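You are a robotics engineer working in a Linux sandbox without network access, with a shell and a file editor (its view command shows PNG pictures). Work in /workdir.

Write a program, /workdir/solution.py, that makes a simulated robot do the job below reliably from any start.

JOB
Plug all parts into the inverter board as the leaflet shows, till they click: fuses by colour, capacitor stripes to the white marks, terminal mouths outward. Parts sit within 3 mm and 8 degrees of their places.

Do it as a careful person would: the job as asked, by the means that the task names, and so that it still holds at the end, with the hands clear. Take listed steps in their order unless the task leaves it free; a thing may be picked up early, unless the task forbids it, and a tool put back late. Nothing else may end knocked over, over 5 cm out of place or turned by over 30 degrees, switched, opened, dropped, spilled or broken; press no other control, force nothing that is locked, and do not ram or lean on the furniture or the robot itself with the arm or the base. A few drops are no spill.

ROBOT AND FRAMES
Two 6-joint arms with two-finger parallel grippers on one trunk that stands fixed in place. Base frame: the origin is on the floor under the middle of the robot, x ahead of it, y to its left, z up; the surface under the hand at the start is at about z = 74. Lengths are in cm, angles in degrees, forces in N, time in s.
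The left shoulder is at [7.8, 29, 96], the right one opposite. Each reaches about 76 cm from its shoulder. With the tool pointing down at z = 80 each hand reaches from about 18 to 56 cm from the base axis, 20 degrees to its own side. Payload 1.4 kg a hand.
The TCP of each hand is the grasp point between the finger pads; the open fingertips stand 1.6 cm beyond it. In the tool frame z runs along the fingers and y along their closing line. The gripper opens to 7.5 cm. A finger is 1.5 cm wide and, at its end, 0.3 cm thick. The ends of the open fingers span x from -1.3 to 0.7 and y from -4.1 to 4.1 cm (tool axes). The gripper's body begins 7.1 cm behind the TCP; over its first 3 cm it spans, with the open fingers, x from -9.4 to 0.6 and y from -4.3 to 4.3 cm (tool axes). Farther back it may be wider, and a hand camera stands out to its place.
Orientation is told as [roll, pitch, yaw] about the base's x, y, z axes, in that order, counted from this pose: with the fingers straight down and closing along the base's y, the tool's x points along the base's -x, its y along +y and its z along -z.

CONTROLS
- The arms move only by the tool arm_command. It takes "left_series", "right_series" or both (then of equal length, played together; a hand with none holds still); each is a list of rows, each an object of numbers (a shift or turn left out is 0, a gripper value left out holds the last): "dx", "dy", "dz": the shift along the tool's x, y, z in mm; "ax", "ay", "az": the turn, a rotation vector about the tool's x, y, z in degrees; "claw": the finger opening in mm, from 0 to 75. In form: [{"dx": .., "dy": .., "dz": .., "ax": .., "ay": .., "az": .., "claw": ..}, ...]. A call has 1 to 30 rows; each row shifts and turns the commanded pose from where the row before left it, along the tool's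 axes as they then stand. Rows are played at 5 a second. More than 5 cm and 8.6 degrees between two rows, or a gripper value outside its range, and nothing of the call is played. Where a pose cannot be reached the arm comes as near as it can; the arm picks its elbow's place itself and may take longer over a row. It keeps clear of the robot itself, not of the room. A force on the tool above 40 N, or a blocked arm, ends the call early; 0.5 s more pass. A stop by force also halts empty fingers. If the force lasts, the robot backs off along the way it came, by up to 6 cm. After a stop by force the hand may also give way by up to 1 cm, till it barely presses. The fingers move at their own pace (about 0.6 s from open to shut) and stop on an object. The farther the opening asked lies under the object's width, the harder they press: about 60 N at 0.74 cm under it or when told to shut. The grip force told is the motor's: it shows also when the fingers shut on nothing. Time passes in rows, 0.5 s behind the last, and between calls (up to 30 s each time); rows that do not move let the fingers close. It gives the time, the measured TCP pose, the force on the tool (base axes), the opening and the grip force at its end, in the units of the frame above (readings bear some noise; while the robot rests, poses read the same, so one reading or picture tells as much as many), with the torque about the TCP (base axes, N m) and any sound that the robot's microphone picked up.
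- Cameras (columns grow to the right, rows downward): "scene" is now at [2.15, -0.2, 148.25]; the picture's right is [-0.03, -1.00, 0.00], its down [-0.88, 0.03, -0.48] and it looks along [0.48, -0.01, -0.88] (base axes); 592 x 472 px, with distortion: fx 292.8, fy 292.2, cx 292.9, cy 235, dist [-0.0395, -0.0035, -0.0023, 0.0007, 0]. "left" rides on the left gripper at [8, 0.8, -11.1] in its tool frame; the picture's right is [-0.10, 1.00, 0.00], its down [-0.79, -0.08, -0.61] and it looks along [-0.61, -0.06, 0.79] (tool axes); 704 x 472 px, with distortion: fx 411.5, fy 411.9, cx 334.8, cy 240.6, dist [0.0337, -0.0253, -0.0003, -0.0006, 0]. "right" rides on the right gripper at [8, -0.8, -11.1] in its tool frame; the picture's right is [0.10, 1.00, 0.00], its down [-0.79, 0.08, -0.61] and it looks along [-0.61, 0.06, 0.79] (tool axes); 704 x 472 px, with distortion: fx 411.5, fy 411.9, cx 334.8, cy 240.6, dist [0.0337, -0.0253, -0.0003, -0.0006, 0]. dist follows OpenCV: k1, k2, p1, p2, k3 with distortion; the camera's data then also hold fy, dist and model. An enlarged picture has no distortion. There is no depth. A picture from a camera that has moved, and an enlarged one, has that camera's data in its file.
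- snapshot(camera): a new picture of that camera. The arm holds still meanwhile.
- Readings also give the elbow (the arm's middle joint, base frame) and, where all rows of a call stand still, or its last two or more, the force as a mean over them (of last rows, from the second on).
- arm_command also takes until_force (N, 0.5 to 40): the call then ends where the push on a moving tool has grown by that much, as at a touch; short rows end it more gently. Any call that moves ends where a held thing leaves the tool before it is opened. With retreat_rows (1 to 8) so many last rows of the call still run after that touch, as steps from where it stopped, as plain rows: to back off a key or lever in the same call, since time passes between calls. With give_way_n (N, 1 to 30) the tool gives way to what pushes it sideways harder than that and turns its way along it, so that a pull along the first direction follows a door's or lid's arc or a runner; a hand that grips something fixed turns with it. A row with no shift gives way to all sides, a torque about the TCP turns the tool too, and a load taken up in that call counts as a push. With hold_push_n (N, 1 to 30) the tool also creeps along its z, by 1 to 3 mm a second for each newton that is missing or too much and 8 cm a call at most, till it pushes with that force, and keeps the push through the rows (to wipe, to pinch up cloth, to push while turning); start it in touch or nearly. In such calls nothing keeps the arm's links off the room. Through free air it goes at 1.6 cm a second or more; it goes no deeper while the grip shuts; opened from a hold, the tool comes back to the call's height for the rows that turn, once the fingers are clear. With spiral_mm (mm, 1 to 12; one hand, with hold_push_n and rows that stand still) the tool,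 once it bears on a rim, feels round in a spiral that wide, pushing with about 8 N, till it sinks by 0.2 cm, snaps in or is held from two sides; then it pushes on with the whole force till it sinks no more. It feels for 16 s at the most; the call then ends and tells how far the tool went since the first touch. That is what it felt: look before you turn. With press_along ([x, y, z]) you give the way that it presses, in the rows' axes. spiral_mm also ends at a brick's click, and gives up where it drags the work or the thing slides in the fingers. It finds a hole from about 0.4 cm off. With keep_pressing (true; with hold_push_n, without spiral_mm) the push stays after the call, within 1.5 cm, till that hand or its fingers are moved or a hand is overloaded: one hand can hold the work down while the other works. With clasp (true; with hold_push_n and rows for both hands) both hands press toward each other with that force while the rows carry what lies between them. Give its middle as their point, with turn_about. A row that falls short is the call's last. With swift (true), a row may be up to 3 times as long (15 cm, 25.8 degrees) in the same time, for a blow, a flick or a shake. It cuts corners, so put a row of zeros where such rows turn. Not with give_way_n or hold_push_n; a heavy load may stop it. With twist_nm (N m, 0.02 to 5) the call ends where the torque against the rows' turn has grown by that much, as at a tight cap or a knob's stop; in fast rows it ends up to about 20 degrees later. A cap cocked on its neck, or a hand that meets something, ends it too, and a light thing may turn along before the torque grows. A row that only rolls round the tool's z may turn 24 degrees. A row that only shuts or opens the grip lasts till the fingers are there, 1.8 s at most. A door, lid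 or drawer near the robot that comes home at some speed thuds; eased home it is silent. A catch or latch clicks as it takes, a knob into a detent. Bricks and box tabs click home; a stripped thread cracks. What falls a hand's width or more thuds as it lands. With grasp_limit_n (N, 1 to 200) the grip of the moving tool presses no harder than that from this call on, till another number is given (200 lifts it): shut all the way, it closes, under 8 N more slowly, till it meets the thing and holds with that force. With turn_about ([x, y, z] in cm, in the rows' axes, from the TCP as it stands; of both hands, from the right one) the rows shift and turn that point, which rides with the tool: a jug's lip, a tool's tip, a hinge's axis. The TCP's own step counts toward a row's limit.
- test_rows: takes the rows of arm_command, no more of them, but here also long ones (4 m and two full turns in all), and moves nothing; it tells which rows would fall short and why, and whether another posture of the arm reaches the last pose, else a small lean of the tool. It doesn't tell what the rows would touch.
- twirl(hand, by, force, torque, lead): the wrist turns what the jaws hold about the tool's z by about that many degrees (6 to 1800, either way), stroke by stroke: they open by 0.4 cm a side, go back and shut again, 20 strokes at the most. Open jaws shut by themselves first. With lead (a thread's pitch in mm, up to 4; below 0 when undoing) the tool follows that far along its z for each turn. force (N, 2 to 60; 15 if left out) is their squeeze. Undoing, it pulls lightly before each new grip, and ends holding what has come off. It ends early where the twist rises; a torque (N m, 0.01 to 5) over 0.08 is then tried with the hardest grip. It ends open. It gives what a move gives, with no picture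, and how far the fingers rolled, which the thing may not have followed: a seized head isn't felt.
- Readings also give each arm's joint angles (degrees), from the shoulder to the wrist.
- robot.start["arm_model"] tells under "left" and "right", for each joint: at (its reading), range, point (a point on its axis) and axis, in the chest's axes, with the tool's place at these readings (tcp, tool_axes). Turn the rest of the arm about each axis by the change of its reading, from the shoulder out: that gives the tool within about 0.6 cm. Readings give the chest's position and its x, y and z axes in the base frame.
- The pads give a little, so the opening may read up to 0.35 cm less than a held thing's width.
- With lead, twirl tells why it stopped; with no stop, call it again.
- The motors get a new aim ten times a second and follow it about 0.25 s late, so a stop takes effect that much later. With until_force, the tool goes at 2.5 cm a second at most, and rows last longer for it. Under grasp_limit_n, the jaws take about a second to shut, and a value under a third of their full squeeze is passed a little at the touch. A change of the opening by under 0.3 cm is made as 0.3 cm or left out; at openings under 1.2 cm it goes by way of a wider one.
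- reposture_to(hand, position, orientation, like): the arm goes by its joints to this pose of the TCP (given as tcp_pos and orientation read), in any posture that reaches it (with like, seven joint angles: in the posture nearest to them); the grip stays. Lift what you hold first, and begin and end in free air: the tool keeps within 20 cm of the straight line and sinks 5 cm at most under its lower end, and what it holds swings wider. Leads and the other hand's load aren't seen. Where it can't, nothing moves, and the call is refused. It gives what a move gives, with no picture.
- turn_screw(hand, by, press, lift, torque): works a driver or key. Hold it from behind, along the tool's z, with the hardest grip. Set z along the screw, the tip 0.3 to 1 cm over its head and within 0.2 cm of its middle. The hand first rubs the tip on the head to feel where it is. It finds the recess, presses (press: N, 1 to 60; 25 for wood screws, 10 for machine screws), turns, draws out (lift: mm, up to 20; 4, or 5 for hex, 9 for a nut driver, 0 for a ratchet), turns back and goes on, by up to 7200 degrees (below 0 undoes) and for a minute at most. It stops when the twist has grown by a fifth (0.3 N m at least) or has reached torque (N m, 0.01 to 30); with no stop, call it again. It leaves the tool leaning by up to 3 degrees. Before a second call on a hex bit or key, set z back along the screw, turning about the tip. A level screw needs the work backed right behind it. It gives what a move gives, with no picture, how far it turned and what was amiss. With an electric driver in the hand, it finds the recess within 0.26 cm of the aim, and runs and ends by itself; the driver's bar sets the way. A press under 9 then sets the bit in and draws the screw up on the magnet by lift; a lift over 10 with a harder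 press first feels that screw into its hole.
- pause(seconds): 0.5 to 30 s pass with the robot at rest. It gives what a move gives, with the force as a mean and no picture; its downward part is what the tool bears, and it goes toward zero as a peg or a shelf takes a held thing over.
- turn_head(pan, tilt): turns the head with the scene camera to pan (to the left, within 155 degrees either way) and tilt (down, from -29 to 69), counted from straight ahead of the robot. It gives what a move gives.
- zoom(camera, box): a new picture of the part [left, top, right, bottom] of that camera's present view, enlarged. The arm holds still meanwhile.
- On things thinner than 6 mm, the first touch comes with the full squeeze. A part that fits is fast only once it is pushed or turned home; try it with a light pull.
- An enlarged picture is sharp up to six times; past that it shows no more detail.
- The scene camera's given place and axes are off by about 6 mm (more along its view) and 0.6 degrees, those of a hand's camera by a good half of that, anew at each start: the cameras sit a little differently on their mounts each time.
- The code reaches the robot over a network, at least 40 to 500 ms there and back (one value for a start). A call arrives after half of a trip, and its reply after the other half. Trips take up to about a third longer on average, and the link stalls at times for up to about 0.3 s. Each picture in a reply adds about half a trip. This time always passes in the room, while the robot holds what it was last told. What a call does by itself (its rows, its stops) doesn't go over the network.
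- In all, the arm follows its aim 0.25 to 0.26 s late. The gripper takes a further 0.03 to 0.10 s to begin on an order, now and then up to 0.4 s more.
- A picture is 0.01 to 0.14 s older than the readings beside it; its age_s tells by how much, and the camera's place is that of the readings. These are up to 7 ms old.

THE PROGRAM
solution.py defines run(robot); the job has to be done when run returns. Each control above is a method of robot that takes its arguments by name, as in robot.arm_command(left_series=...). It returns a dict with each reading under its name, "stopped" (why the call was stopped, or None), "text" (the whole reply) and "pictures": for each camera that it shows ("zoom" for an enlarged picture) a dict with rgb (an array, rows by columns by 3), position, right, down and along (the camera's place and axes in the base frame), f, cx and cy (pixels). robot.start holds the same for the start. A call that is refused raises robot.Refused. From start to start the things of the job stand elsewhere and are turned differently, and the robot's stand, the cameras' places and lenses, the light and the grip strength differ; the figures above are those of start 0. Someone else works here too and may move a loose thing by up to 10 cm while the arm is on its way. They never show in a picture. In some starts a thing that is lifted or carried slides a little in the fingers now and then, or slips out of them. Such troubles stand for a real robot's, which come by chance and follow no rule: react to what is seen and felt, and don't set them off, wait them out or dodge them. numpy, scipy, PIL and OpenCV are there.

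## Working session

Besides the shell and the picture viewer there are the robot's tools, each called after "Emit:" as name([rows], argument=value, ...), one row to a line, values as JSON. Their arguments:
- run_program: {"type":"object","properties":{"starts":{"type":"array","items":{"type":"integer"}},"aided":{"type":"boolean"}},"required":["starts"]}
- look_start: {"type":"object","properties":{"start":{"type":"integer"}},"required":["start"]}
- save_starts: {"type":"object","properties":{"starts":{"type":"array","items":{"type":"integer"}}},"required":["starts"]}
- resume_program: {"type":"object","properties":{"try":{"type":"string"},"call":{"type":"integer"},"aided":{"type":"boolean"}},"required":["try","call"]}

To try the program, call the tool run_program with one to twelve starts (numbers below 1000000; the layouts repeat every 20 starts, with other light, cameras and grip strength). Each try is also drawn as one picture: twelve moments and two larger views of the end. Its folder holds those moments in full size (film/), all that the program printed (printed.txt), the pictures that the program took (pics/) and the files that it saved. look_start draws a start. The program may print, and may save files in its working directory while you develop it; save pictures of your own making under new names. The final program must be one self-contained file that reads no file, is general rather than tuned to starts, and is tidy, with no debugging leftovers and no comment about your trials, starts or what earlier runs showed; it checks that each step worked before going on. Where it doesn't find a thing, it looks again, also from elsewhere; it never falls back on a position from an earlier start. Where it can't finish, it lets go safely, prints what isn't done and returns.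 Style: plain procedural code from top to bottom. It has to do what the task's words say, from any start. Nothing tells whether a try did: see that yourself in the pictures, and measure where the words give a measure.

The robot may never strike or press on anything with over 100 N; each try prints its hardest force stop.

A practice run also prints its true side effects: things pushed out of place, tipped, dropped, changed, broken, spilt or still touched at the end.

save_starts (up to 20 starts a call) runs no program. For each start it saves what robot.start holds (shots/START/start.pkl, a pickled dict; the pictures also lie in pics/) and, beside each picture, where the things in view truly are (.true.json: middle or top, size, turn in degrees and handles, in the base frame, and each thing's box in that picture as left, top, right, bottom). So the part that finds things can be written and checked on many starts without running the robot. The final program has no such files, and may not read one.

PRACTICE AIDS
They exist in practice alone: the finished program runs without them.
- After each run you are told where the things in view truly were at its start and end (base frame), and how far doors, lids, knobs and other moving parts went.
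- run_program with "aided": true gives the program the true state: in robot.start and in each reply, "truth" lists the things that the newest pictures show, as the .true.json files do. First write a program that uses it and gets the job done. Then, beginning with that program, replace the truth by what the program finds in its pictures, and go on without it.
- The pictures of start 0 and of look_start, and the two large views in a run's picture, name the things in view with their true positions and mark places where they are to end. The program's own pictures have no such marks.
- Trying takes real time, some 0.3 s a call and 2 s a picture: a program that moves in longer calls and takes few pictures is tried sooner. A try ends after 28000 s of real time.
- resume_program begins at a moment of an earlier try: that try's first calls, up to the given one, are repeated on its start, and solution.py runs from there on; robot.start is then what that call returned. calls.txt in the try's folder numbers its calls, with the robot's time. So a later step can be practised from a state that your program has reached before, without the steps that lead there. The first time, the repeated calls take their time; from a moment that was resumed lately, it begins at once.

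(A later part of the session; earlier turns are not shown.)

```bash
cd /workdir; cat src/s9b_skills.py src/s9a_track.py
```

```text
# ---------------------------------------------------------------- taking, passing on and laying down

def back_off(hand, opening):
    """Opens the fingers and draws them back along their own axis."""
    grip(hand, opening)
    glide(hand, tool(hand) @ BACK, speed=5, rest=0)


def close_in(hand, goal):
    """Brings the open fingers to a pose along their own axis, in two steps. Returns whether they got there."""
    if norm(offset(goal @ BACK, tool(hand)) * [1, 1, 0.2, 0.05, 0.05, 0.05]) > 0.35:
        glide(hand, goal @ pose([0, 0, -3.1]), learn=True)
    glide(hand, goal @ pose([0, 0, -1.5]), speed=3, learn=True)
    say('  half way', offset(goal @ pose([0, 0, -1.5]), tool(hand)), forces(hand), 'open', gap(hand))  #dev
    glide(hand, goal, speed=3)
    say('  close_in', offset(goal, tool(hand)), forces(hand))  #dev
    return norm(offset(goal, tool(hand))[:3] * [1, 0.7, 1]) < 0.55


def pick(part, take):
    """Takes a resting part, unless a close look shows that it calls for another grasp."""
    _, hand, G, width = take

    def costs():
        blocks = round_about(part, middle(part.kind, part.pose))
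        return pick_costs((part.pose @ G)[None], np.array([width]), blocks, SPARES)[:, 0]

    choice = costs().argmin()
    park(OTHER[hand])
    if not allowed(hand, [part.pose @ G @ BACK, part.pose @ G]):
        S.misses += [part.pose @ G] * 3
        say('  not allowed')  #dev
        return
    travel(hand, part.pose @ G @ BACK, claw=width + 2 * SPARES[choice], rest=3)
    if not examine(part, hand):
        return
    goal = part.pose @ G
    if not np.isfinite(costs().min() + strain(hand, goal) + strain(hand, goal @ BACK)):
        return
    if costs()[choice] > costs().min() + 1:
        grip(hand, width + 2 * SPARES[costs().argmin()])
    S.misses.append(goal)
    there = close_in(hand, goal)
    if there:
        grip(hand, 0)
    say('  gripped', gap(hand), 'of', width)  #dev
    if not there or not 0.35 < gap(hand) < width + 0.45:
        back_off(hand, max(width + 1.5, gap(hand)))
        raise Trouble('the grip on the %s missed' % part.name)
    part.hand, part.hold = hand, squared(part.kind, inv(tool(hand)) @ part.pose)
    glide(hand, pose([0, 0, 1.5]) @ tool(hand) @ pose([0, 0, -1.5 * (lean(goal) < 15)]), speed=3)
    look_held(part)
    S.misses.pop()


def hand_over(part, seat, where):
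    """Passes a part to the other hand, which takes it with the given grasp, unless it has slid on the way."""
    giver, kind, (_, taker, G, width) = part.hand, part.kind, seat
    travel(giver, where @ inv(part.hold), rest=3)
    look_held(part)
    T = tool(giver) @ part.hold
    rooms = [between_hands(inv(part.hold)[None], np.array([gap(giver) + 0.08]), G[None], np.array([width]), spare)[0]
             for spare in SPARES[:4]]
    if not part.firm or norm(offset(where, T)[3:]) > 12 or max(rooms) < 0:
        return
    opening = width + 2 * next(spare for spare, room in zip(SPARES, rooms) if room >= min(max(rooms) - 0.1, 0.4))
    travel(taker, T @ G @ BACK, claw=opening, rest=3)
    for _ in range(3):
        held_at, T, pic = tool(giver), tool(giver) @ part.hold, snapshot(taker, part)
        score, seen = rate(kind, pic, spotted(kind, pic, [T], 0.8, 1)[0], [0.3] * 3 + [1.5] * 3, prior=T)
        say('  taker sees', score, offset(T @ G, seen @ G), 'q', joints(giver), joints(taker), 'rooms', np.array(rooms)); show('taker', pic, [(kind.model, seen)], middle(kind, seen))  #dev
        T = seen if score > 0.4 else T
        if close_in(taker, T @ G) and norm(offset(held_at, tool(giver))[:3]) < 0.35:
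            grip(taker, 0)
            say('  taken', gap(taker), 'of', width, forces(taker), 'giver moved', offset(held_at, tool(giver))[:3])  #dev
            if max(width - 0.6, 0.35) < gap(taker) < width + 0.35:
                part.hand, part.hold = taker, squared(kind, inv(tool(taker)) @ tool(giver) @ inv(held_at) @ T)
                back_off(giver, gap(giver) + 2 * SPARE + 0.1)
                park(giver)
                return look_held(part)
        say('  NOT taken; giver moved', offset(held_at, tool(giver))[:3])  #dev
        back_off(taker, opening)
        look_held(part)
    part.firm = False
    raise Trouble('the %s hand missed the %s' % (taker, part.name))


def lay_down(part, seats):
    hand, width = part.hand, gap(part.hand) + 0.1
    T = plan_laying(part, seats, width)
    say('  lay at', middle(part.kind, T), 'up', T[2, :3], 'lean', lean(T @ inv(part.hold)))  #dev
    goal = T @ inv(part.hold)
    park(OTHER[hand])
    travel(hand, pose([0, 0, 2.5]) @ goal)
    check_grip(part)
    glide(hand, pose([0, 0, -0.05]) @ goal)
    part.hand, part.pose, part.laid = None, T, part.laid + 1
    back_off(hand, width + 2 * SPARE)


# ---------------------------------------------------------------- plugging in

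HOVER = 2.2  # run-up of the pins, over which the joints take up their friction
ERRORS = box(*[np.arange(-0.36, 0.37, 0.04)] * 2)  # by how much the pictures may misplace the pins


def caught(miss, blur):
    """The chance that pins which are so far off find their holes."""
    return 1 / (1 + np.exp((norm(miss) - 0.11) / blur))


def sight_seat(part, target):
    """Looks at the held part and the board in one picture. Returns the part's pose in the frame of its place.

    S.seat is that place as the arm's readings have it.
    """
    pic, slot = snapshot(part.hand), inv(S.board) @ target
    T, _, quality = fit(BOARD, [pic], S.seat @ inv(slot), [0.5] * 3 + [1] * 3, reaches=(7, 5, 4, 3, 2, 1.5, 1.2, 1.2))
    if quality < 0.5:
        say('  weak board', quality)  #dev
        T, _, quality = max((T, _, quality), search(BOARD, pic, [S.board], 32, [0.7] * 3 + [2] * 3), key=lambda f: f[2])
    if quality > 0.38:
        S.seat = T @ slot
    else: say('  NO BOARD', quality)  #dev
    look_held(part, pic)
    return offset(S.seat, tool(part.hand) @ part.hold)


def plug(part, target):
    """Sets the pins down where the picture shows their holes, or else close by, and presses the part home."""
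    hand, kind, planned = part.hand, part.kind, part.hold
    park(OTHER[hand])
    travel(hand, pose([0, 0, kind.pin + HOVER]) @ target @ inv(part.hold), rest=3)
    S.seat, S.clicked = target, False
    unsure = unit(carry(inv(target), (tool(hand) @ mount(hand))[:3, 3])[:2])
    belief = (1 + (ERRORS @ unsure / 0.11) ** 2 / 4 + (ERRORS @ [-unsure[1], unsure[0]] / 0.06) ** 2 / 4) ** -3
    for attempt in range(16):
        aim = -ERRORS[(caught(ERRORS[:, None] - ERRORS, 0.04) @ belief).argmax()]
        glide(hand, S.seat @ pose([*aim, kind.pin + 0.7]) @ inv(part.hold), learn=True)
        place = sight_seat(part, target)
        say(' ABOVE', attempt, 'aim', aim, 'place', place, 'seat', offset(target, S.seat), 'lean', lean(tool(hand)), 'u', unsure)  #dev
        if not part.firm or norm(offset(planned, part.hold) * [1, 1, 1, 0.05, 0.05, 0.05]) > 0.6:
            return
        if norm(place[:2] - aim) < 0.7 and place[2] > kind.pin + 0.15 and norm(place[3:]) < 3:
            set_down(hand, carry(part.hold, [0, 0, -kind.pin]), carry(S.seat, [*aim, 0]))
            place = offset(S.seat, tool(hand) @ part.hold)
            say(' LAND', 'place', place, 'pin', kind.pin, forces(hand))  #dev
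            chances = caught(place[:2] + ERRORS, 0.02)
            if place[2] < kind.pin - 0.25 or chances @ belief > 0.1 * belief.sum():
                press_home(part, target, place[2], 12 if attempt < 4 else 20)
            belief *= 1 - 0.85 * chances
        if S.clicked:
            part.hand, part.pose, part.seated = None, target, True
            return back_off(hand, gap(hand) + 2 * SPARE)
        glide(hand, S.seat @ pose([*aim, kind.pin + HOVER]) @ inv(part.hold), speed=5)
    part.firm = False
    raise Trouble('the %s does not find its holes' % part.name)


def press_home(part, target, height, first):
    """Presses harder and harder while the part sinks, till it clicks, and then eases off."""
    hand = part.hand
    for force in (first, 22, 30):
        bottom = pose([0, 0, -np.clip(height, 0, 0.4)]) @ tool(hand)
        start, push = S.aim[hand], thrust(hand, (tool(hand) @ part.hold)[:3, 3], force)
        end = leading(hand, [solve(hand, bottom)])[-1] + push
        try:
            play(hand, [start + (end - start) * share for share in (0.25, 0.5, 0.75, 1)], rest=2)
        except Trouble:
            if not S.clicked:
                raise
        if not S.clicked:
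            height = sight_seat(part, target)[2]
            say(' PRESS', force, 'place', offset(S.seat, tool(hand) @ part.hold), forces(hand), S.clicked)  #dev
        else: say(' PRESS', force, 'snap', forces(hand))  #dev
        if S.clicked or height > part.kind.pin - 0.25:
            break
    play(hand, [(S.aim[hand] + joints(hand)) / 2, joints(hand)], rest=0)


# ---------------------------------------------------------------- the job

NO_SEATS = {hand: [] for hand in HANDS}


def present_grasp(part):
    """The grasp with which a part is held, rated like the nearest of its kind's grasps."""
    table, G = grasps_of(part.kind), inv(part.hold)
    k = [norm(((table.pose - G)[:, :3] * [2, 2, 2, 1]).reshape(-1, 12)).argmin()]
    return SimpleNamespace(pose=G[None], width=table.width[k], cost=table.cost[k], aside=table.aside[k])


def pass_on(part, target, seats):
    """Plugs a held part in, or gives it to the other hand, or lays it down: whichever promises most."""
    hand, grasp, limit = part.hand, present_grasp(part), detour_cost(part, seats) + 3
    if not part.firm or norm(offset(part.hold, squared(part.kind, part.hold))[3:]) > 5:
        return lay_down(part, seats)
    direct = min([seat[0] for seat in seatings(part, target, hand, grasp, 1)] + [limit])
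    take = (grasp.cost[0], hand, grasp.pose[0], grasp.width[0])
    cost, _, seat, where = handover(part, [take], seats[OTHER[hand]], direct - 2 * (direct < limit))
    say('OPTIONS', part.name, hand, 'direct', direct, 'handover', cost if seat else None, 'limit', limit)  #dev
    if seat:
        hand_over(part, seat, where)
    elif direct < limit:
        plug(part, target)
    else:
        lay_down(part, seats)


def fetch(name, seats):
    """Takes the handiest loose part of a kind."""
    if name in missing():
        survey({name})
    plans = [(*plan_fetch(part, seats), part) for part in loose_parts() if part.name == name and part.pose is not None]
    cost, take, part = min(plans, key=lambda plan: plan[0], default=(0, None, None))
    if take is None:
        for part in loose_parts():
            part.pose = None
        raise Trouble('no %s is within reach' % name)
    say('FETCH', name, take[1], 'cost', cost, 'at', middle(part.kind, part.pose), 'lean', lean(part.pose @ take[2]), 'w', take[3])  #dev
    pick(part, take)


def recover():
    """After trouble: notes what has left the fingers and lifts the hands off whatever they touch."""
    call('pause', seconds=1)
    for hand in HANDS:
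        part = held_by(hand)
        if part and gap(hand) < 0.35:
            part.hand = part.pose = None
        if clearance(placed(tool(hand), carried_balls(hand, gap(hand))), obstacles()) < 1:
            with suppress(Trouble):
                glide(hand, pose([0, 0, 2.5]) @ tool(hand))


def filled(target):
    return any(part.seated and part.pose is target for part in S.parts)


def fill(name, target):
    """Gets a part of that name into its place, as far as that can be done."""
    seats = all_seatings(next(part for part in S.parts if part.name == name and not part.seated), target)
    for _ in range(24):
        checkpoint()  #dev
        part = held_by('left') or held_by('right')
        try:
            if part is None:
                fetch(name, seats)
            elif part.name != name:
                lay_down(part, NO_SEATS)
            else:
                pass_on(part, target, seats)
        except Trouble as trouble:
            print('Trying again:', trouble)
            say('TROUBLE', trouble)  #dev
            recover()
        if filled(target):
            return


def inspect(places):
    """Looks at the board from above. A part that is not in its place, or the wrong way round, counts as loose again."""
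    for hand in HANDS:
        park(hand)
    pic = zoom('scene', S.board[:3, 3], 4.5)
    for part in S.parts:
        if part.seated and any(part.pose is target for _, target in places):
            kind, view, turned = part.kind, dict(pic, hiders=hiders(part)), part.pose @ turn(z=180)
            right, wrong = (rate(kind, view, T, [0.15, 0.15, 0.1, 1, 1, 2])[0] for T in (part.pose, turned))
            say('  inspect', part.name, right, wrong)  #dev
            if kind is KINDS['capacitor'] and wrong > right + 0.08:
                part.seated, part.pose = False, turned
            elif right < 0.25:
                part.seated, part.pose = False, None
    cv2.imwrite('o%04d_inspect.jpg' % len(LOG), overlay(pic, [(p.kind.model, p.pose) for p in S.parts if p.seated][-3:], 2))  #dev


def read_places():
    """Each step's places as (name, pose), with the fuses sorted by the colours of the labels on the board."""
    steps = [[(name, S.board @ pose(slot)) for name, slot in step] for step in STEPS]
    pic = zoom('scene', S.board[:3, 3], 4.5)
    for step in steps:
        names, targets = zip(*step)
        if names[0].endswith('fuse'):
            label = box(np.arange(-1.4, 1.5, 0.2), (-2, -1.6), (-1.3,))
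            colours = np.float32([[np.median(colours_at(pic, carry(T, label)), axis=0) for T in targets]])
            hues = cv2.cvtColor(colours * S.balance['scene'], cv2.COLOR_RGB2HSV)[0, :, 0]
            say('  label hues', hues)  #dev
            step[:] = zip(min(itertools.permutations(names), key=lambda order: np.sqrt(
                abs(hues - [np.mean(SHADES[KINDS[name].colour][0]) for name in order])).sum()), targets)
    return steps


def get_ready():
    """Finds the board and the fixtures, calibrates the arms and finds the parts."""
    for hand in HANDS:
        park(hand)
    call('turn_head', pan=0, tilt=58)
    find_board()
    find_stand()
    balance([S.lens['scene']])
    map_fixtures(scene_tiles())
    S.fixtures.append(UNKNOWN)
    for hand in HANDS:
        calibrate_arm(hand)
    survey(set(KINDS))


def let_go(hand):
    """Lays down what the hand holds, or else lowers it over the bench as far as there is room, and takes the hand away."""
    for _ in range(3):
        try:
            if held_by(hand):
                lay_down(held_by(hand), NO_SEATS)
            return park(hand)
        except Trouble:
            recover()
    with suppress(Trouble):
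        if held_by(hand):
            travel(hand, pose([30, 8 * SIDE[hand], 88], DOWN))
            room = clearance(placed(tool(hand), carried_balls(hand, gap(hand))), obstacles())
            glide(hand, pose([0, 0, min(0.2 - room, 0)]) @ tool(hand))
            back_off(hand, gap(hand) + 2 * SPARE)


def run(robot):
    begin(robot)
    try:
        get_ready()
        for places in read_places():
            for _ in range(2):
                for name, target in places:
                    if not filled(target):
                        fill(name, target)
                with suppress(Trouble):
                    inspect(places)
                if all(filled(target) for _, target in places):
                    break
    except Trouble as trouble:
        print('Giving up:', trouble)
    for hand in HANDS:
        let_go(hand)
    left = [part.name for part in S.parts if not part.seated]
    print('Not plugged in: ' + ', '.join(left) if left else 'All parts are plugged in.')


# ---------------------------------------------------------------- keeping track of the loose parts

def loose_parts():
    return [part for part in S.parts if not part.seated and part.hand is None]


def missing():
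    return {part.name for part in loose_parts() if part.pose is None}


def unclaimed(point, distance):
    return all(norm((middle(part.kind, part.pose) - point)[:2]) > distance
               for part in loose_parts() if part.pose is not None)


def matches_at(pic, point, names, radius):
    """(match, pose, name) for each kind round a point; less where a close look has not found that kind."""
    matches = []
    for name in sorted(names):
        score, T = locate(KINDS[name], pic, point, radius)
        if T is not None:
            doubts = sum(n == name and norm(p - middle(KINDS[name], T)) < 2 for n, p in S.refuted)
            matches.append((score - 0.12 * doubts, T, name))
    return matches


def adopt(matches, least):
    """Gives the best matches to the parts that are missing."""
    for score, T, name in sorted(matches, key=lambda m: -m[0]):
        if score > least and name in missing() and unclaimed(middle(KINDS[name], T), 1.6):
            next(part for part in loose_parts() if part.name == name and part.pose is None).pose = T
            say('  found', name, score, middle(KINDS[name], T), 'up', T[2, :3], 'yaw', yaw_of(T))  #dev


def scene_tiles():
    for hand in HANDS:
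        park(hand)
    snapshot('scene')
    return [zoom('scene', np.array([x, y, 75]), 2.8) for x in (32, 62) for y in (27, -22)]


def matches_on_board(pic):
    points = carry(S.board, box(np.arange(-14, 15, 3.5), np.arange(-8.75, 9, 3.5), (1,)))
    return [match for point in points if in_frame(pic, point)
            for match in matches_at(pic, point, missing() & set(likely_kinds(pic, point)), 2.5)]


def matches_from_hand(point):
    """Looks down on the place round a point with the camera of a free hand."""
    for hand in sorted(HANDS, key=lambda h: -SIDE[h] * point[1]):
        views = [] if held_by(hand) else viewpoints(hand, point, (27, 34))
        if len(views):
            park(OTHER[hand])
            travel(hand, min(views, key=lambda q: (tool_at(hand, q) @ mount(hand))[2, 2]), claw=7.5)
            pic = snapshot(hand)
            return matches_on_board(pic) + [
                match for spot in spots([pic]) if unclaimed(spot, 2)
                for match in matches_at(pic, spot, missing() & set(likely_kinds(pic, spot)), 2)]
    return []


def gone(part, pic):
    """Whether the picture shows bare wood or foam where the part was known to lie."""
    points = carry(part.pose, seen_skin(part.kind.model, pic, part.pose)[:, :3])
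    u, v = np.rint(pixel(pic, points[in_frame(pic, points)])).astype(int).T
    return len(u) > 8 and pic['bare'][v, u].mean() > 0.6


def survey(wanted):
    """Looks for the missing parts with the scene camera, and for the wanted kinds also with the hands' cameras."""
    tiles, matches = scene_tiles(), []
    map_fixtures(tiles)

    def tile_of(point):
        return min(tiles, key=lambda pic: abs(pixel(pic, point) / pic['rgb'].shape[1::-1] - 0.5).max())

    for part in loose_parts():
        if part.pose is not None and gone(part, tile_of(part.pose[:3, 3])):
            say('  gone', part.name)  #dev
            part.pose = None
    for point in spots(tiles):
        names = missing() & set(likely_kinds(tile_of(point), point))
        if names and unclaimed(point, 1.8):
            matches += matches_at(zoom('scene', point, 6), point, names, 1.8)
    adopt(matches, 0.65)
    if missing():
        say('  missing', missing())  #dev
        matches += matches_on_board(zoom('scene', S.board[:3, 3], 4))
        adopt(matches, 0.65)
    S.fixtures.append(UNKNOWN)
    for x, y in ((24, 0), (24, -28), (24, 28), (42, 0), (54, -26), (54, 26), (56, 0)):
        if missing() & wanted:
            with suppress(Trouble):
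                matches += matches_from_hand(np.array([x, y, TABLE_Z]))
            adopt(matches, 0.65)
    S.fixtures.pop()
    adopt(matches, 0.5)
    say('  survey done; missing', missing())  #dev


def examine(part, hand):
    """Takes a close look at a resting part. Returns whether it lies much as it was known to."""
    known, kind, point = part.pose, part.kind, middle(part.kind, part.pose)
    pic = snapshot(hand)
    score, T = locate(kind, pic, point, 2, known)
    if T is not None: show('examine', pic, [(kind.model, T)], middle(kind, T)); say('  examine', part.name, score, offset(known, T))  #dev
    others = {p.name for p in loose_parts()} & set(likely_kinds(pic, point)) - {part.name}
    if score < 0.42 or score < 0.7 and any(match > score + 0.05 and norm(middle(KINDS[name], P) - middle(kind, T)) < 1.5
                                           for match, P, name in matches_at(pic, point, others, 2)):
        S.refuted.append((part.name, point))
        part.pose = None
        raise Trouble('the %s is not where it was' % part.name)
    part.pose = T
    return norm(offset(known, T)[3:]) < 16


# ---------------------------------------------------------------- keeping track of a held part
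# 'hold' is the part's pose in the tool frame; 'firm' tells that a picture has confirmed it.

def squared(kind, hold):
    """The pose that a part takes when the fingers close on it: centred between them and flat against them."""
    across = hold[1, :3].copy()
    if kind is KINDS['capacitor'] and abs(across[2]) < 0.7:
        across[2] = 0
    else:
        across *= abs(across) == abs(across).max()
    swing = np.cross(hold[:3, :3] @ unit(across), [0, 1, 0])
    centre = middle(kind, hold)
    return pose(centre * [1, 0, 1], rot(np.degrees(swing / np.sinc(np.arcsin(norm(swing)) / np.pi)))) @ pose(-centre) @ hold


def other_ways(kind):
    """Turns of a part about its own axis that are easily mistaken for each other."""
    angles = range(30, 360, 30) if kind is KINDS['capacitor'] else [180] * (kind.ways == 1)
    return [turn(z=angle) for angle in angles]


def spotted(kind, pic, guesses, radius, keep):
    """The best few of the guessed poses, each shifted by up to so many cm to where the picture shows the part."""
    scale = pic['f'] / norm(pic['pose'][:3, 3] - middle(kind, guesses[0]))
    step = max(2, round(0.12 * scale))
    shifts, found = shift_grid(radius * scale, step), []
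    for T in guesses:
        scores = colour_scores(kind, pic, T, shifts) + edge_scores(kind.model, pic, T, shifts, step / 2)
        found.append((scores.max(), swung(pic, T, shifts[scores.argmax()])))
    return [T for _, T in sorted(found, key=lambda f: -f[0])[:keep]]


def check_grip(part):
    if gap(part.hand) < 0.35:
        part.hand = part.pose = None
        raise Trouble('the %s has slipped out' % part.name)


def look_held(part, pic=None):
    """Finds how a part lies in the fingers: as it was believed to, unless it has clearly slid or is turned."""
    check_grip(part)
    kind, A, known = part.kind, tool(part.hand), squared(part.kind, part.hold)
    pic = dict(pic or snapshot(part.hand), hiders=hiders(part))
    roll, centre = 8 * (kind is KINDS['capacitor']), middle(kind, known)

    def refit(T, shift, tilt):
        sigma = np.array([shift, 0.07, shift, 0.6, tilt, 0.6]) + np.r_[0, 0, 0, roll * abs(known[:3, 2])]
        score, T = rate(kind, pic, A @ squared(kind, inv(A) @ T), sigma, axes=A[:3, :3])
        hold, seen = inv(A) @ T, len(seen_edges(kind.model, pic, T))
        surprise = (norm(middle(kind, hold) - centre) / 0.2) ** 2 + (norm(hold[:3, 2] - known[:3, 2]) / 0.06) ** 2
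        turned = norm(hold[:3, 0] - known[:3, 0]) > 0.5
        return score * seen / (seen + 15) - 0.05 * np.log1p(surprise) - 0.04 * turned, score, T

    tilts = [A @ pose(centre, rot([0, tilt, 0])) @ pose(-centre) @ known for tilt in (0, -7, 7, -15, 15, -25, 25)]
    fits = [refit(tilts[0], 0.12, 1.2)]
    fits += [refit(T, 0.3, 4) for T in spotted(kind, pic, tilts[:1], 0.4, 1) + spotted(kind, pic, tilts, 1.1, 3)]
    say('  held', part.name, 'gap', gap(part.hand), *[np.array(f[:2]) for f in fits])  #dev
    best = max(fits, key=lambda f: f[0])
    if other_ways(kind):
        ways = spotted(kind, pic, [best[2] @ way for way in other_ways(kind)], 0.2, 2)
        say('     ways', *[np.array(refit(T, 0.12, 1.2)[:2]) for T in ways])  #dev
        best = max([best] + [refit(T, 0.12, 1.2) for T in ways], key=lambda f: f[0])
    say('     moved', best[1], offset(part.hold, inv(A) @ best[2]))  #dev
    part.hold, part.firm = inv(A) @ best[2], best[1] > 0.25
    show('held', pic, [(kind.model, best[2])], middle(kind, best[2]))  #dev
```

```bash
cd /workdir; cat src/s8_plan.py src/s6_setup.py
```

```text
# ---------------------------------------------------------------- choosing grasps
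# A grasp is the tool's pose in the part's frame, with the width between the fingers and a cost; lower is better.

PAD = np.array([(x, 0, z) for z in np.arange(1.375, -1.3, -0.25)
                for x in np.arange(0.45, np.interp(z, (-1.33, 1.5), (-2.6, -0.73)), -0.25)])
PAD_POINT = pose([0.15, 0, -1.05])  # from the point that is gripped to the TCP
BACK = pose([0, 0, -3.6])           # from a grasp to where its approach begins
SPARE = 0.5                         # room on each side of a part for fingers that let it go
SPARES = (1.25, 1, 0.75, 0.5, 0.35)  # the same for fingers that take it, as far as there is room

# Balls along the camera's view: of a held part, and of a resting part from where the approach begins.
SIGHT_LINE = np.array([(8 * share, 0, 1.5 - 12.6 * share, 1.3 - share) for share in np.arange(0.15, 0.8, 0.1)])
VIEW_CONE = np.array([(8 * share, 0, 1 - 15.7 * share, 2.6 * (1 - share)) for share in np.arange(0.2, 0.9, 0.07)])


def stations(low, high):
    reach = max((high - low) / 2 - 0.5, 0.15)
    return (low + high) / 2 + np.linspace(-reach, reach, 2 * int(np.ceil(min(reach / 0.45, 3))) + 1)


def grasps_of(kind):
    """All grasps with the pads flat on two faces of a part. 'aside' is the grip's distance from the part's z axis."""
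    if not hasattr(kind, 'grasps'):
        table = []
        spins = [turn(z=spin) for spin in (range(0, 90, 15) if kind is KINDS['capacitor'] else [0])]
        for axis, angle, flip in itertools.product((0, 1), range(0, 360, 10), (1, -1)):
            low, high = kind.faces[axis].min(0), kind.faces[axis].max(0)
            y = flip * np.eye(3)[axis]
            z = rot(y * angle) @ [0, 0, -1]
            points = box(*[(0,) if k == axis else stations(low[k], high[k]) for k in range(3)])
            G = np.tile(pose(R=np.c_[np.cross(y, z), y, z]) @ PAD_POINT, (len(points), 1, 1))
            pad = carry(G[0], PAD) + points[:, None]
            G[:, :3, 3] += points
            on = ((pad > low) & (pad < high)).all(-1)
            area, centre = on.sum(1) / 16, (pad * on[..., None]).sum(1) / np.maximum(on.sum(1), 1)[:, None]
            cost = 3 * np.maximum(1 - area / 2.4, 0) ** 2 + 0.4 * norm(centre - [0, 0, kind.size[2] / 2]) ** 2
            columns = np.full(len(G), high[axis] - low[axis]), cost, norm(centre[:, :2])
            table += [[column[area > 0.7] for column in (spin @ G, *columns)] for spin in spins]
        kind.grasps = SimpleNamespace(**dict(zip(('pose', 'width', 'cost', 'aside'), map(np.concatenate, zip(*table)))))
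    return kind.grasps


def loose_grasps(kind, T):
    """Grasps from any side, also askew, banked or near an end: good enough to move a resting part to a better place."""
    corners, centre = carry(T, kind.model.corners), middle(kind, T)
    bottom, top = corners[:, 2].min(), corners[:, 2].max()
    yaw, bank, lean, aside, depth = box(range(0, 360, 10), (0, -10, 10), range(-60, 61, 6), np.arange(-1.6, 1.7, 0.8),
                                        (1.3, 0.6)).T
    yaw += np.degrees(np.arctan2(*T[1::-1, abs(T[2, :3]).argmin()]))
    level = Rotation.from_euler('Z', yaw[:, None], degrees=True).as_matrix()
    spans = (carry(T, part_balls(kind)[:, :3]) - centre) @ level
    low, high = spans.min(1), spans.max(1)
    width, rise = (high - low)[:, 1], np.sin(np.radians(abs(bank)))
    G = np.tile(np.eye(4), (len(yaw), 1, 1))
    G[:, :3, :3] = Rotation.from_euler('ZXY', np.c_[yaw, bank, lean], degrees=True).as_matrix() @ DOWN
    G[:, :3, 3] = centre + level[:, :, 1] * (high + low)[:, 1:2] / 2 + level[:, :, 0] * aside[:, None]
    tips = 0.55 + 0.006 * abs(lean)
    G[:, 2, 3] = np.maximum(top - depth, bottom + tips + (width / 2 + 0.4) * rise)
    overlap = top - G[:, 2, 3] + tips - width / 2 * rise
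    along = abs(level[:, :, 1] @ T[:3, :3])
    askew, on_pins = np.degrees(np.arccos(np.minimum(along.max(1), 1))), along[:, 2] > 0.7
    cost = 3 + (askew / 15) ** 2 * (1 + abs(aside)) + on_pins + 2 * abs(aside) + 12 * rise + 2 * np.maximum(1.5 - overlap, 0)
    k = (overlap > 0.3) & (aside > low[:, 0] + 0.4) & (aside < high[:, 0] - 0.4) & (cost < 20)
    return SimpleNamespace(pose=inv(T) @ G[k] @ PAD_POINT, width=width[k], cost=cost[k])


def strain(hand, poses, elbow=44):
    """The cost of the arm's posture at each pose: it moves finely only well within its reach."""
    q = rough_joints(hand, poses)
    cost = (np.maximum(14 - slack(q), 0) / 8) ** 2 + (np.maximum(elbow - q[..., 2], 0) / 14) ** 2
    return np.where(slack(q) > 1, cost, np.inf)


def lean(poses):
    return np.degrees(np.arccos(np.clip(-poses[..., 2, 2], -1, 1)))


def squeeze(room, scant, ample, least=None):
    """The cost of having only so much room."""
    cost = 4 * (np.maximum(ample - room, 0) / (ample - scant)) ** 2
    return np.where(room > (scant if least is None else least), cost, np.inf)


def best_of(hand, grasps, cost, room_cost, count):
    """The cheapest grasps, as (cost, hand, pose, width); the room round them is checked only as far as needed."""
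    order, chosen = np.argsort(cost)[:np.isfinite(cost).sum()], []
    for first in range(0, len(order), 150):
        some = order[first:first + 150]
        if len(chosen) >= count and cost[some[0]] > chosen[count - 1][0]:
            break
        chosen += [(c, hand, grasps.pose[k], grasps.width[k]) for k, c in zip(some, cost[some] + room_cost(some)) if c < 99]
        chosen.sort(key=lambda c: c[0])
    return chosen[:count]


def round_about(part, point):
    """The obstacles near a point. What is right under it is sunk a little, since the fingertips may touch that."""
    blocks = []
    for T, half, name in near(obstacles(part), point, 24):
        under = abs(T[2, 3] + half[2] - floor_at(point)) < 0.01
        blocks.append((pose([0, 0, -0.45 * under]) @ T, half, name))
    return blocks


def pick_costs(poses, widths, blocks, spares):
    """The cost of going down on a part at each pose, for each room to spare beside the fingers."""
    costs = []
    for spare in spares:
        balls = np.concatenate([placed(P, hand_balls(widths + 2 * spare)) for P in (poses, poses @ BACK)], 1)
        costs.append(squeeze(clearance(balls, blocks), 0.1, 0.55, -0.25) + (0.45 / spare) ** 2
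                     + 2 * np.maximum(1.6 - clearance(balls, [S.stand]), 0))
    return np.array(costs) + 3 * np.clip(-clearance(placed(poses, VIEW_CONE), [S.stand]), 0, 1.5)


def picks(part, T, hand, grasps, count):
    """The best grasps with which a hand can take a part that rests at T."""
    poses, blocks = T @ grasps.pose, round_about(part, middle(part.kind, T))
    cost = grasps.cost + np.where((lean(poses) < 66) & (grasps.width < 6), (lean(poses) / 25) ** 2, np.inf)
    cost += np.max([strain(hand, P) for P in (poses, poses @ BACK, pose([0, 0, 1.5]) @ poses)], axis=0)
    for miss in S.misses:
        cost += 4 * (norm(poses[:, :3, 3] - miss[:3, 3]) + 4 * norm(poses[:, :3, 0] - miss[:3, 0]) < 1.3)
    return best_of(hand, grasps, cost, lambda k: pick_costs(poses[k], grasps.width[k], blocks, SPARES[2::2]).min(0),
                   count)


def seatings(part, target, hand, grasps, count):
    """The best grasps with which a hand can plug a part in."""
    poses, blocks = target @ grasps.pose, near(obstacles(part), target[:3, 3], 24)
    cost = grasps.cost + 3 * grasps.aside ** 2 + np.where(lean(poses) < 43, (lean(poses) / 22) ** 2, np.inf)
    cost += 1.5 * np.maximum(strain(hand, poses, 53), strain(hand, pose([0, 0, 3]) @ poses))

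    def room_cost(k):
        room = [clearance(placed(poses[k], hand_balls(grasps.width[k] + 2 * s)), blocks) for s in (0, SPARE)]
        return squeeze(np.minimum(*room), 0.2, 0.7) + 1.5 * np.clip(-clearance(placed(poses[k], SIGHT_LINE), blocks), 0, 1)

    return best_of(hand, grasps, cost, room_cost, count)


def between_hands(A, a_width, B, b_width, spare=SPARE):
    """The room between two hands with grasps A and B (stacks) on one part, while the one or the other is open."""
    room = np.full(len(A), 9.)
    for a, b in ((a_width, b_width + 2 * spare), (a_width + 2 * SPARE, b_width)):
        for P, p, Q, q in ((A, a, B, b), (B, b, A, a)):
            k = room > 0
            x, y, z, radius = placed(inv(P[k]) @ Q[k], hand_balls(q[k])).T
            for n, faces in enumerate(SHUT_HAND):
                points = np.array([x, abs(y) - p[k] / 2 * (n < 3), z, np.ones_like(x)], np.float32)
                room[k] = np.minimum(room[k], (np.tensordot(faces, points, 1).max(0) - radius).min(0))
    k = room > 0
    room[k] = np.minimum(room[k], apart(placed(A[k], BODY_BALLS), placed(B[k], BODY_BALLS)) - 1)
    return room


SHUT_HAND = [faces.astype(np.float32) for faces in hand_solids(0)[3:]]
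MEETINGS = np.array([pose(place, R) for place in box((30, 36, 42), (-7, 0, 7), (85, 89, 94))
                     for R in Rotation.random(1200, random_state=0).as_matrix()])


def meeting(part, giver, A, B):
    """Where a hand with grasp A can give a part to the other with grasp B: (cost, the part's pose)."""
    taker, blocks = OTHER[giver], obstacles(part)
    cost = strain(giver, MEETINGS @ A) + (MEETINGS[:, 2, 3] - 85) / 6 + abs(MEETINGS[:, 0, 3] - 38) / 12
    poses, cost = MEETINGS[cost < 9], cost[cost < 9]
    cost += np.max([strain(taker, poses @ B), strain(taker, poses @ B @ BACK), strain(giver, poses @ A @ BACK)], axis=0)
    for k in np.argsort(cost)[:min(60, np.isfinite(cost).sum())]:
        arms = [np.vstack([arm_balls(hand, rough_joints(hand, poses[k] @ G)), placed(poses[k] @ G, BODY_BALLS),
                           placed(poses[k] @ G @ BACK, BODY_BALLS)]) for hand, G in ((giver, A), (taker, B))]
        if clearance(np.vstack(arms), blocks) > 2.5 and min(apart(arms[0][:7], arms[1]), apart(arms[0], arms[1][:7])) > 3:
            return cost[k], poses[k]
    return np.inf, None


def handover(part, takes, seats, limit):
    """The best pair of a grasp that takes a part and one of the other hand that seats it: (cost, take, seat, where)."""
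    best, fitting = (limit, None, None, None), []
    if not takes or not seats:
        return best
    (a_cost, _, A, a_width), (b_cost, _, B, b_width) = (map(np.array, zip(*grasps)) for grasps in (takes, seats))
    cost = a_cost[:, None] + b_cost + np.where(A[:, :3, 2] @ B[:, :3, 2].T < 0.45, 2, np.inf)
    order = np.argsort(cost, axis=None)[:min((cost < limit).sum(), 9000)]
    for first in range(0, len(order), 300):
        i, j = np.unravel_index(order[first:first + 300], cost.shape)
        if len(fitting) > 20 and cost[i[0], j[0]] > fitting[0][0]:
            break
        total = cost[i, j] + squeeze(between_hands(A[i], a_width[i], B[j], b_width[j], 0.7), 0.1, 0.6)
        fitting = sorted(fitting + [f for f in zip(total, i, j) if f[0] < limit])
    tried = []
    for total, i, j in fitting:
        relative = A[i, :3, :3].T @ B[j, :3, :3]
        if total < best[0] and len(tried) < 6 and all(abs(relative - R).max() > 0.3 for R in tried):
            tried.append(relative)
            extra, where = meeting(part, takes[i][1], A[i], B[j])
            best = min(best, (total + extra, takes[i], seats[j], where), key=lambda b: b[0])
    return best


def plan_pick(part, T, seats):
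    """The best way to take a part that rests at T, straight to its place or by the other hand: (cost, grasp)."""
    best, grasps = (40, None), grasps_of(part.kind)
    for hand in HANDS:
        if seats[hand]:
            cost, _, G, width = map(np.array, zip(*seats[hand]))
            direct = picks(part, T, hand, SimpleNamespace(pose=G, width=width, cost=cost), 1)
            best = min([best] + [(take[0], take) for take in direct], key=lambda b: b[0])
    for hand in HANDS:
        if seats[OTHER[hand]] and best[0] > seats[OTHER[hand]][0][0] + 2:
            pair = handover(part, picks(part, T, hand, grasps, 120), seats[OTHER[hand]], best[0])
            best = pair[:2] if pair[1] else best
    return best


def all_seatings(part, target):
    return {hand: seatings(part, target, hand, grasps_of(part.kind), 160) for hand in HANDS}


def detour_cost(part, seats):
    """The cost of laying a part down and taking it anew."""
    return 9 + 3 * part.laid + min([seats[hand][0][0] for hand in HANDS if seats[hand]], default=np.inf)


def plan_fetch(part, seats):
    """As plan_pick; but where that is poor, a grasp with which the part can be laid down somewhere better."""
    best, detour = plan_pick(part, part.pose, seats), detour_cost(part, seats)
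    for hand, grasps in itertools.product(HANDS, (grasps_of(part.kind), loose_grasps(part.kind, part.pose))):
        if best[0] > detour:
            best = min([best] + [(take[0] + detour, take) for take in picks(part, part.pose, hand, grasps, 1)],
                       key=lambda b: b[0])
    return best


def plan_laying(part, seats, width):
    """Where a held part is best laid down so that it can be taken anew. Returns its pose there."""
    hand, G, kind = part.hand, inv(part.hold), part.kind
    inner = shaped(S.bench, cv2.MORPH_ERODE, 9)[::12, ::12]
    poses = []
    for x, y, _ in PLAN[::12, ::12][inner & (PLAN[::12, ::12, 0] > 23) & (PLAN[::12, ::12, 0] < 58)]:
        floors = {floor_at(corner) for corner in box(5, 5, (0,)) + [x, y, 0]}
        if len(floors) == 1 and max(floors) < FOAM_Z + 0.2 and abs(y) < 26:
            poses.append(pose([x, y, max(floors) - TABLE_Z]))
    rests = np.array([T @ turn(z=180 * way) for way in range(kind.ways) for T, _ in resting_poses(kind, TABLE_Z)])
    poses = (np.array(poses)[:, None] @ rests[lean(rests @ G) < 64][::2]).reshape(-1, 4, 4)
    wanted = OTHER[min(HANDS, key=lambda h: seats[h][0][0] if seats[h] else 99)]
    cost = np.maximum(strain(hand, poses @ G), strain(hand, poses @ G @ BACK)) + (lean(poses @ G) / 30) ** 2
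    cost += abs(norm(poses[:, :2, 3] - [6, 30 * SIDE[wanted]]) - 34) / 5 + 2 * (abs(poses[:, 2, kind.flat]) < 0.9)
    cost += 6 * (poses[:, 2, 2] > 0.9)
    things = [b for b in obstacles(part) if b[2] not in ('bench', 'holder')]
    found = []
    for k in np.argsort(cost)[:min(np.isfinite(cost).sum(), 1500)]:
        T = poses[k]
        if len(found) < 8 and all(norm(T[:3, 3] - F[:3, 3]) > 9 or abs(T - F)[:3, :3].max() > 0.8 for _, F in found) \
                and clearance(placed(T, part_balls(kind)), things) > 2.2 \
                and clearance(placed(T @ G, hand_balls(7.5)), [S.stand]) > 1.8 \
                and clearance(placed(T @ G, hand_balls(width + 2 * SPARE)), round_about(part, middle(kind, T))) > 0.15:
            found.append((0.3 * cost[k] + plan_pick(part, T, seats)[0], T))
    if not found:
        raise Trouble('no place to lay the %s down' % part.name)
    return min(found, key=lambda f: f[0])[1]


# ---------------------------------------------------------------- getting to know the bench

def begin(robot):
    S.robot, S.now = robot, robot.start
    S.correction = {hand: CORRECTION_MEAN.copy() for hand in HANDS}
    S.mount = {hand: inv(read_tool(hand)) @ given_pose(robot.start['pictures'][hand]) for hand in HANDS}
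    S.aim = {hand: joints(hand) for hand in HANDS}
    S.way = {hand: np.zeros(6) for hand in HANDS}
    S.lag = {hand: np.array([[0.4, 1.1, 0.8, 0.55, 0.7, 0.55], [0.4, 1.5, 1.1, 0.6, 0.7, 0.55]]) for hand in HANDS}
    S.trail = {hand: np.zeros(6) for hand in HANDS}
    S.adrift = {hand: True for hand in HANDS}
    S.sightings = {hand: [] for hand in HANDS}
    S.finger_sightings = {hand: [] for hand in HANDS}
    S.lens = {hand: dict(robot.start['pictures'][hand]) for hand in HANDS}
    S.scene_fix, S.balance = np.eye(4), {}
    S.stand = block(np.eye(4), *STAND, name='stand')
    S.fixtures = [UNKNOWN, S.stand]
    S.parts = [SimpleNamespace(name=name, kind=KINDS[name], pose=None, hand=None, hold=None, firm=False, seated=False,
                               laid=0) for name, _ in itertools.chain(*STEPS)]
    S.misses, S.refuted, S.clicked = [], [], False


def find_board():
    """Finds the board in the scene picture, lays the world frame on it and corrects the scene camera."""
    whole = snapshot('scene')
    r, g, b = np.moveaxis(whole['rgb'].astype(np.float32), -1, 0)
    green = cv2.morphologyEx(((g > 1.35 * r) & (g > 1.1 * b)).astype(np.uint8), cv2.MORPH_CLOSE, np.ones((5, 5)))
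    _, _, stats, middles = cv2.connectedComponentsWithStats(green)
    for k in np.argsort(-stats[1:, 4])[:3] + 1:
        middle = ground(whole, middles[k], BOARD_Z)
        pic = zoom('scene', middle, 3.6)
        guesses = [pose(middle, rot([0, 0, yaw])) for yaw in range(-180, 180, 3)]
        T, _, quality = search(BOARD, pic, guesses, 40, [2, 2, 2, 1, 1, 4], keep=3)
        if quality > 0.45:
            S.board = pose([T[0, 3], T[1, 3], BOARD_Z], rot([0, 0, np.degrees(np.arctan2(T[1, 0], T[0, 0]))]))
            S.scene_fix = S.board @ inv(T) @ S.scene_fix
            snapshot('scene')
            return
    raise Trouble('the board is not in sight')


def find_stand():
    """Places the robot's stand in the world frame by its front edge."""
    edge = build([(box(STAND[0], 70, print_at(STAND[2][1])), None, 1)], 0.5)
    edge.edges = edge.edges[edge.edges[:, 0] > STAND[0][1] - 0.1]
    T, _, quality = fit(edge, [dict(S.lens['scene'], hiders=[])], np.eye(4), [1, 0.01, 0.01, 0.01, 0.01, 1],
                        reaches=(6, 5, 4, 3, 2, 1.5))
    say('  stand', offset(np.eye(4), T), quality)  #dev
    if quality > 0.35:
        S.stand = block(T, *STAND, name='stand')


def sight_board(pic):
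    """Notes for the arm's calibration where a hand's picture shows the board."""
    hand = pic['camera']
    guesses = [pic['pose'] @ turn(z=a) @ inv(pic['pose']) @ S.board for a in (-6, -3, 0, 3, 6)]
    T, information, quality = search(BOARD, pic, guesses, 80, [2, 2, 2, 4, 4, 4])
    if quality > 0.42:
        S.sightings[hand].append((settled_joints(hand), inv(pic['pose']) @ T, weigh(information, 0.05, 0.08)))


def sight_fingers(pic):
    hand, T = pic['camera'], tool(pic['camera'])
    model, pic = finger_model(gap(hand)), dict(pic, hiders=[])
    T, information, quality = search(model, pic, [T], 28, [0.4] * 3 + [0.3] * 3)
    if quality > 0.3:
        S.finger_sightings[hand].append((None, inv(pic['pose']) @ T, weigh(information, 0.04, 0.25)))


def viewpoints(hand, point, distances):
    """Postures in which the hand's camera looks at the place round a point."""
    rng, views = np.random.default_rng(1), []
    blocks, balls = obstacles(), hand_balls(7.5)
    for _ in range(4000):
        R = rot([*rng.uniform(-38, 38, 2), 0]) @ rot([0, 0, rng.uniform(-180, 180)]) @ DOWN
        aim = carry(mount(hand), np.array([0, -0.2, 1]) * rng.uniform(*distances))
        T = pose(point + rng.uniform(-1, 1, 3) * [3, 6, 0] - R @ aim, R)
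        q = rough_joints(hand, T)
        if slack(q) > 6 and clearance(placed(T, balls), blocks) > 3.5:
            views.append(q)
    return np.array(views)


def board_views(hand):
    """Postures, as unlike each other as may be, from which the hand's camera sees the board."""
    views = viewpoints(hand, carry(S.board, [0, -1, 0]), (19, 27))
    scale = np.array([2, 1.5, 1, 1, 1.3, 0.5])
    chosen = [views[norm((views - [30, 30, 85, 60, 90, 0]) * scale).argmin()]]
    while len(chosen) < 7:
        chosen.append(views[norm((views[:, None] - chosen) * scale).min(1).argmax()])
    return chosen[:1] + sorted(chosen[1:], key=lambda q: q[5])


def calibrate_arm(hand):
    pics = []
    for n, q in enumerate(board_views(hand)):
        with suppress(Trouble):
            travel(hand, q, claw=(7.5, 2, 4.5)[n % 3], rest=3)
        pic = snapshot(hand)
        if n < 3:
            sight_fingers(pic)
        sight_board(pic)
        calibrate(hand)
        pics.append(dress(pic, hand, None))
    if len(S.sightings[hand]) < 4:
        raise Trouble('the %s camera does not find the board' % hand)
    balance(pics)
    park(hand)
```

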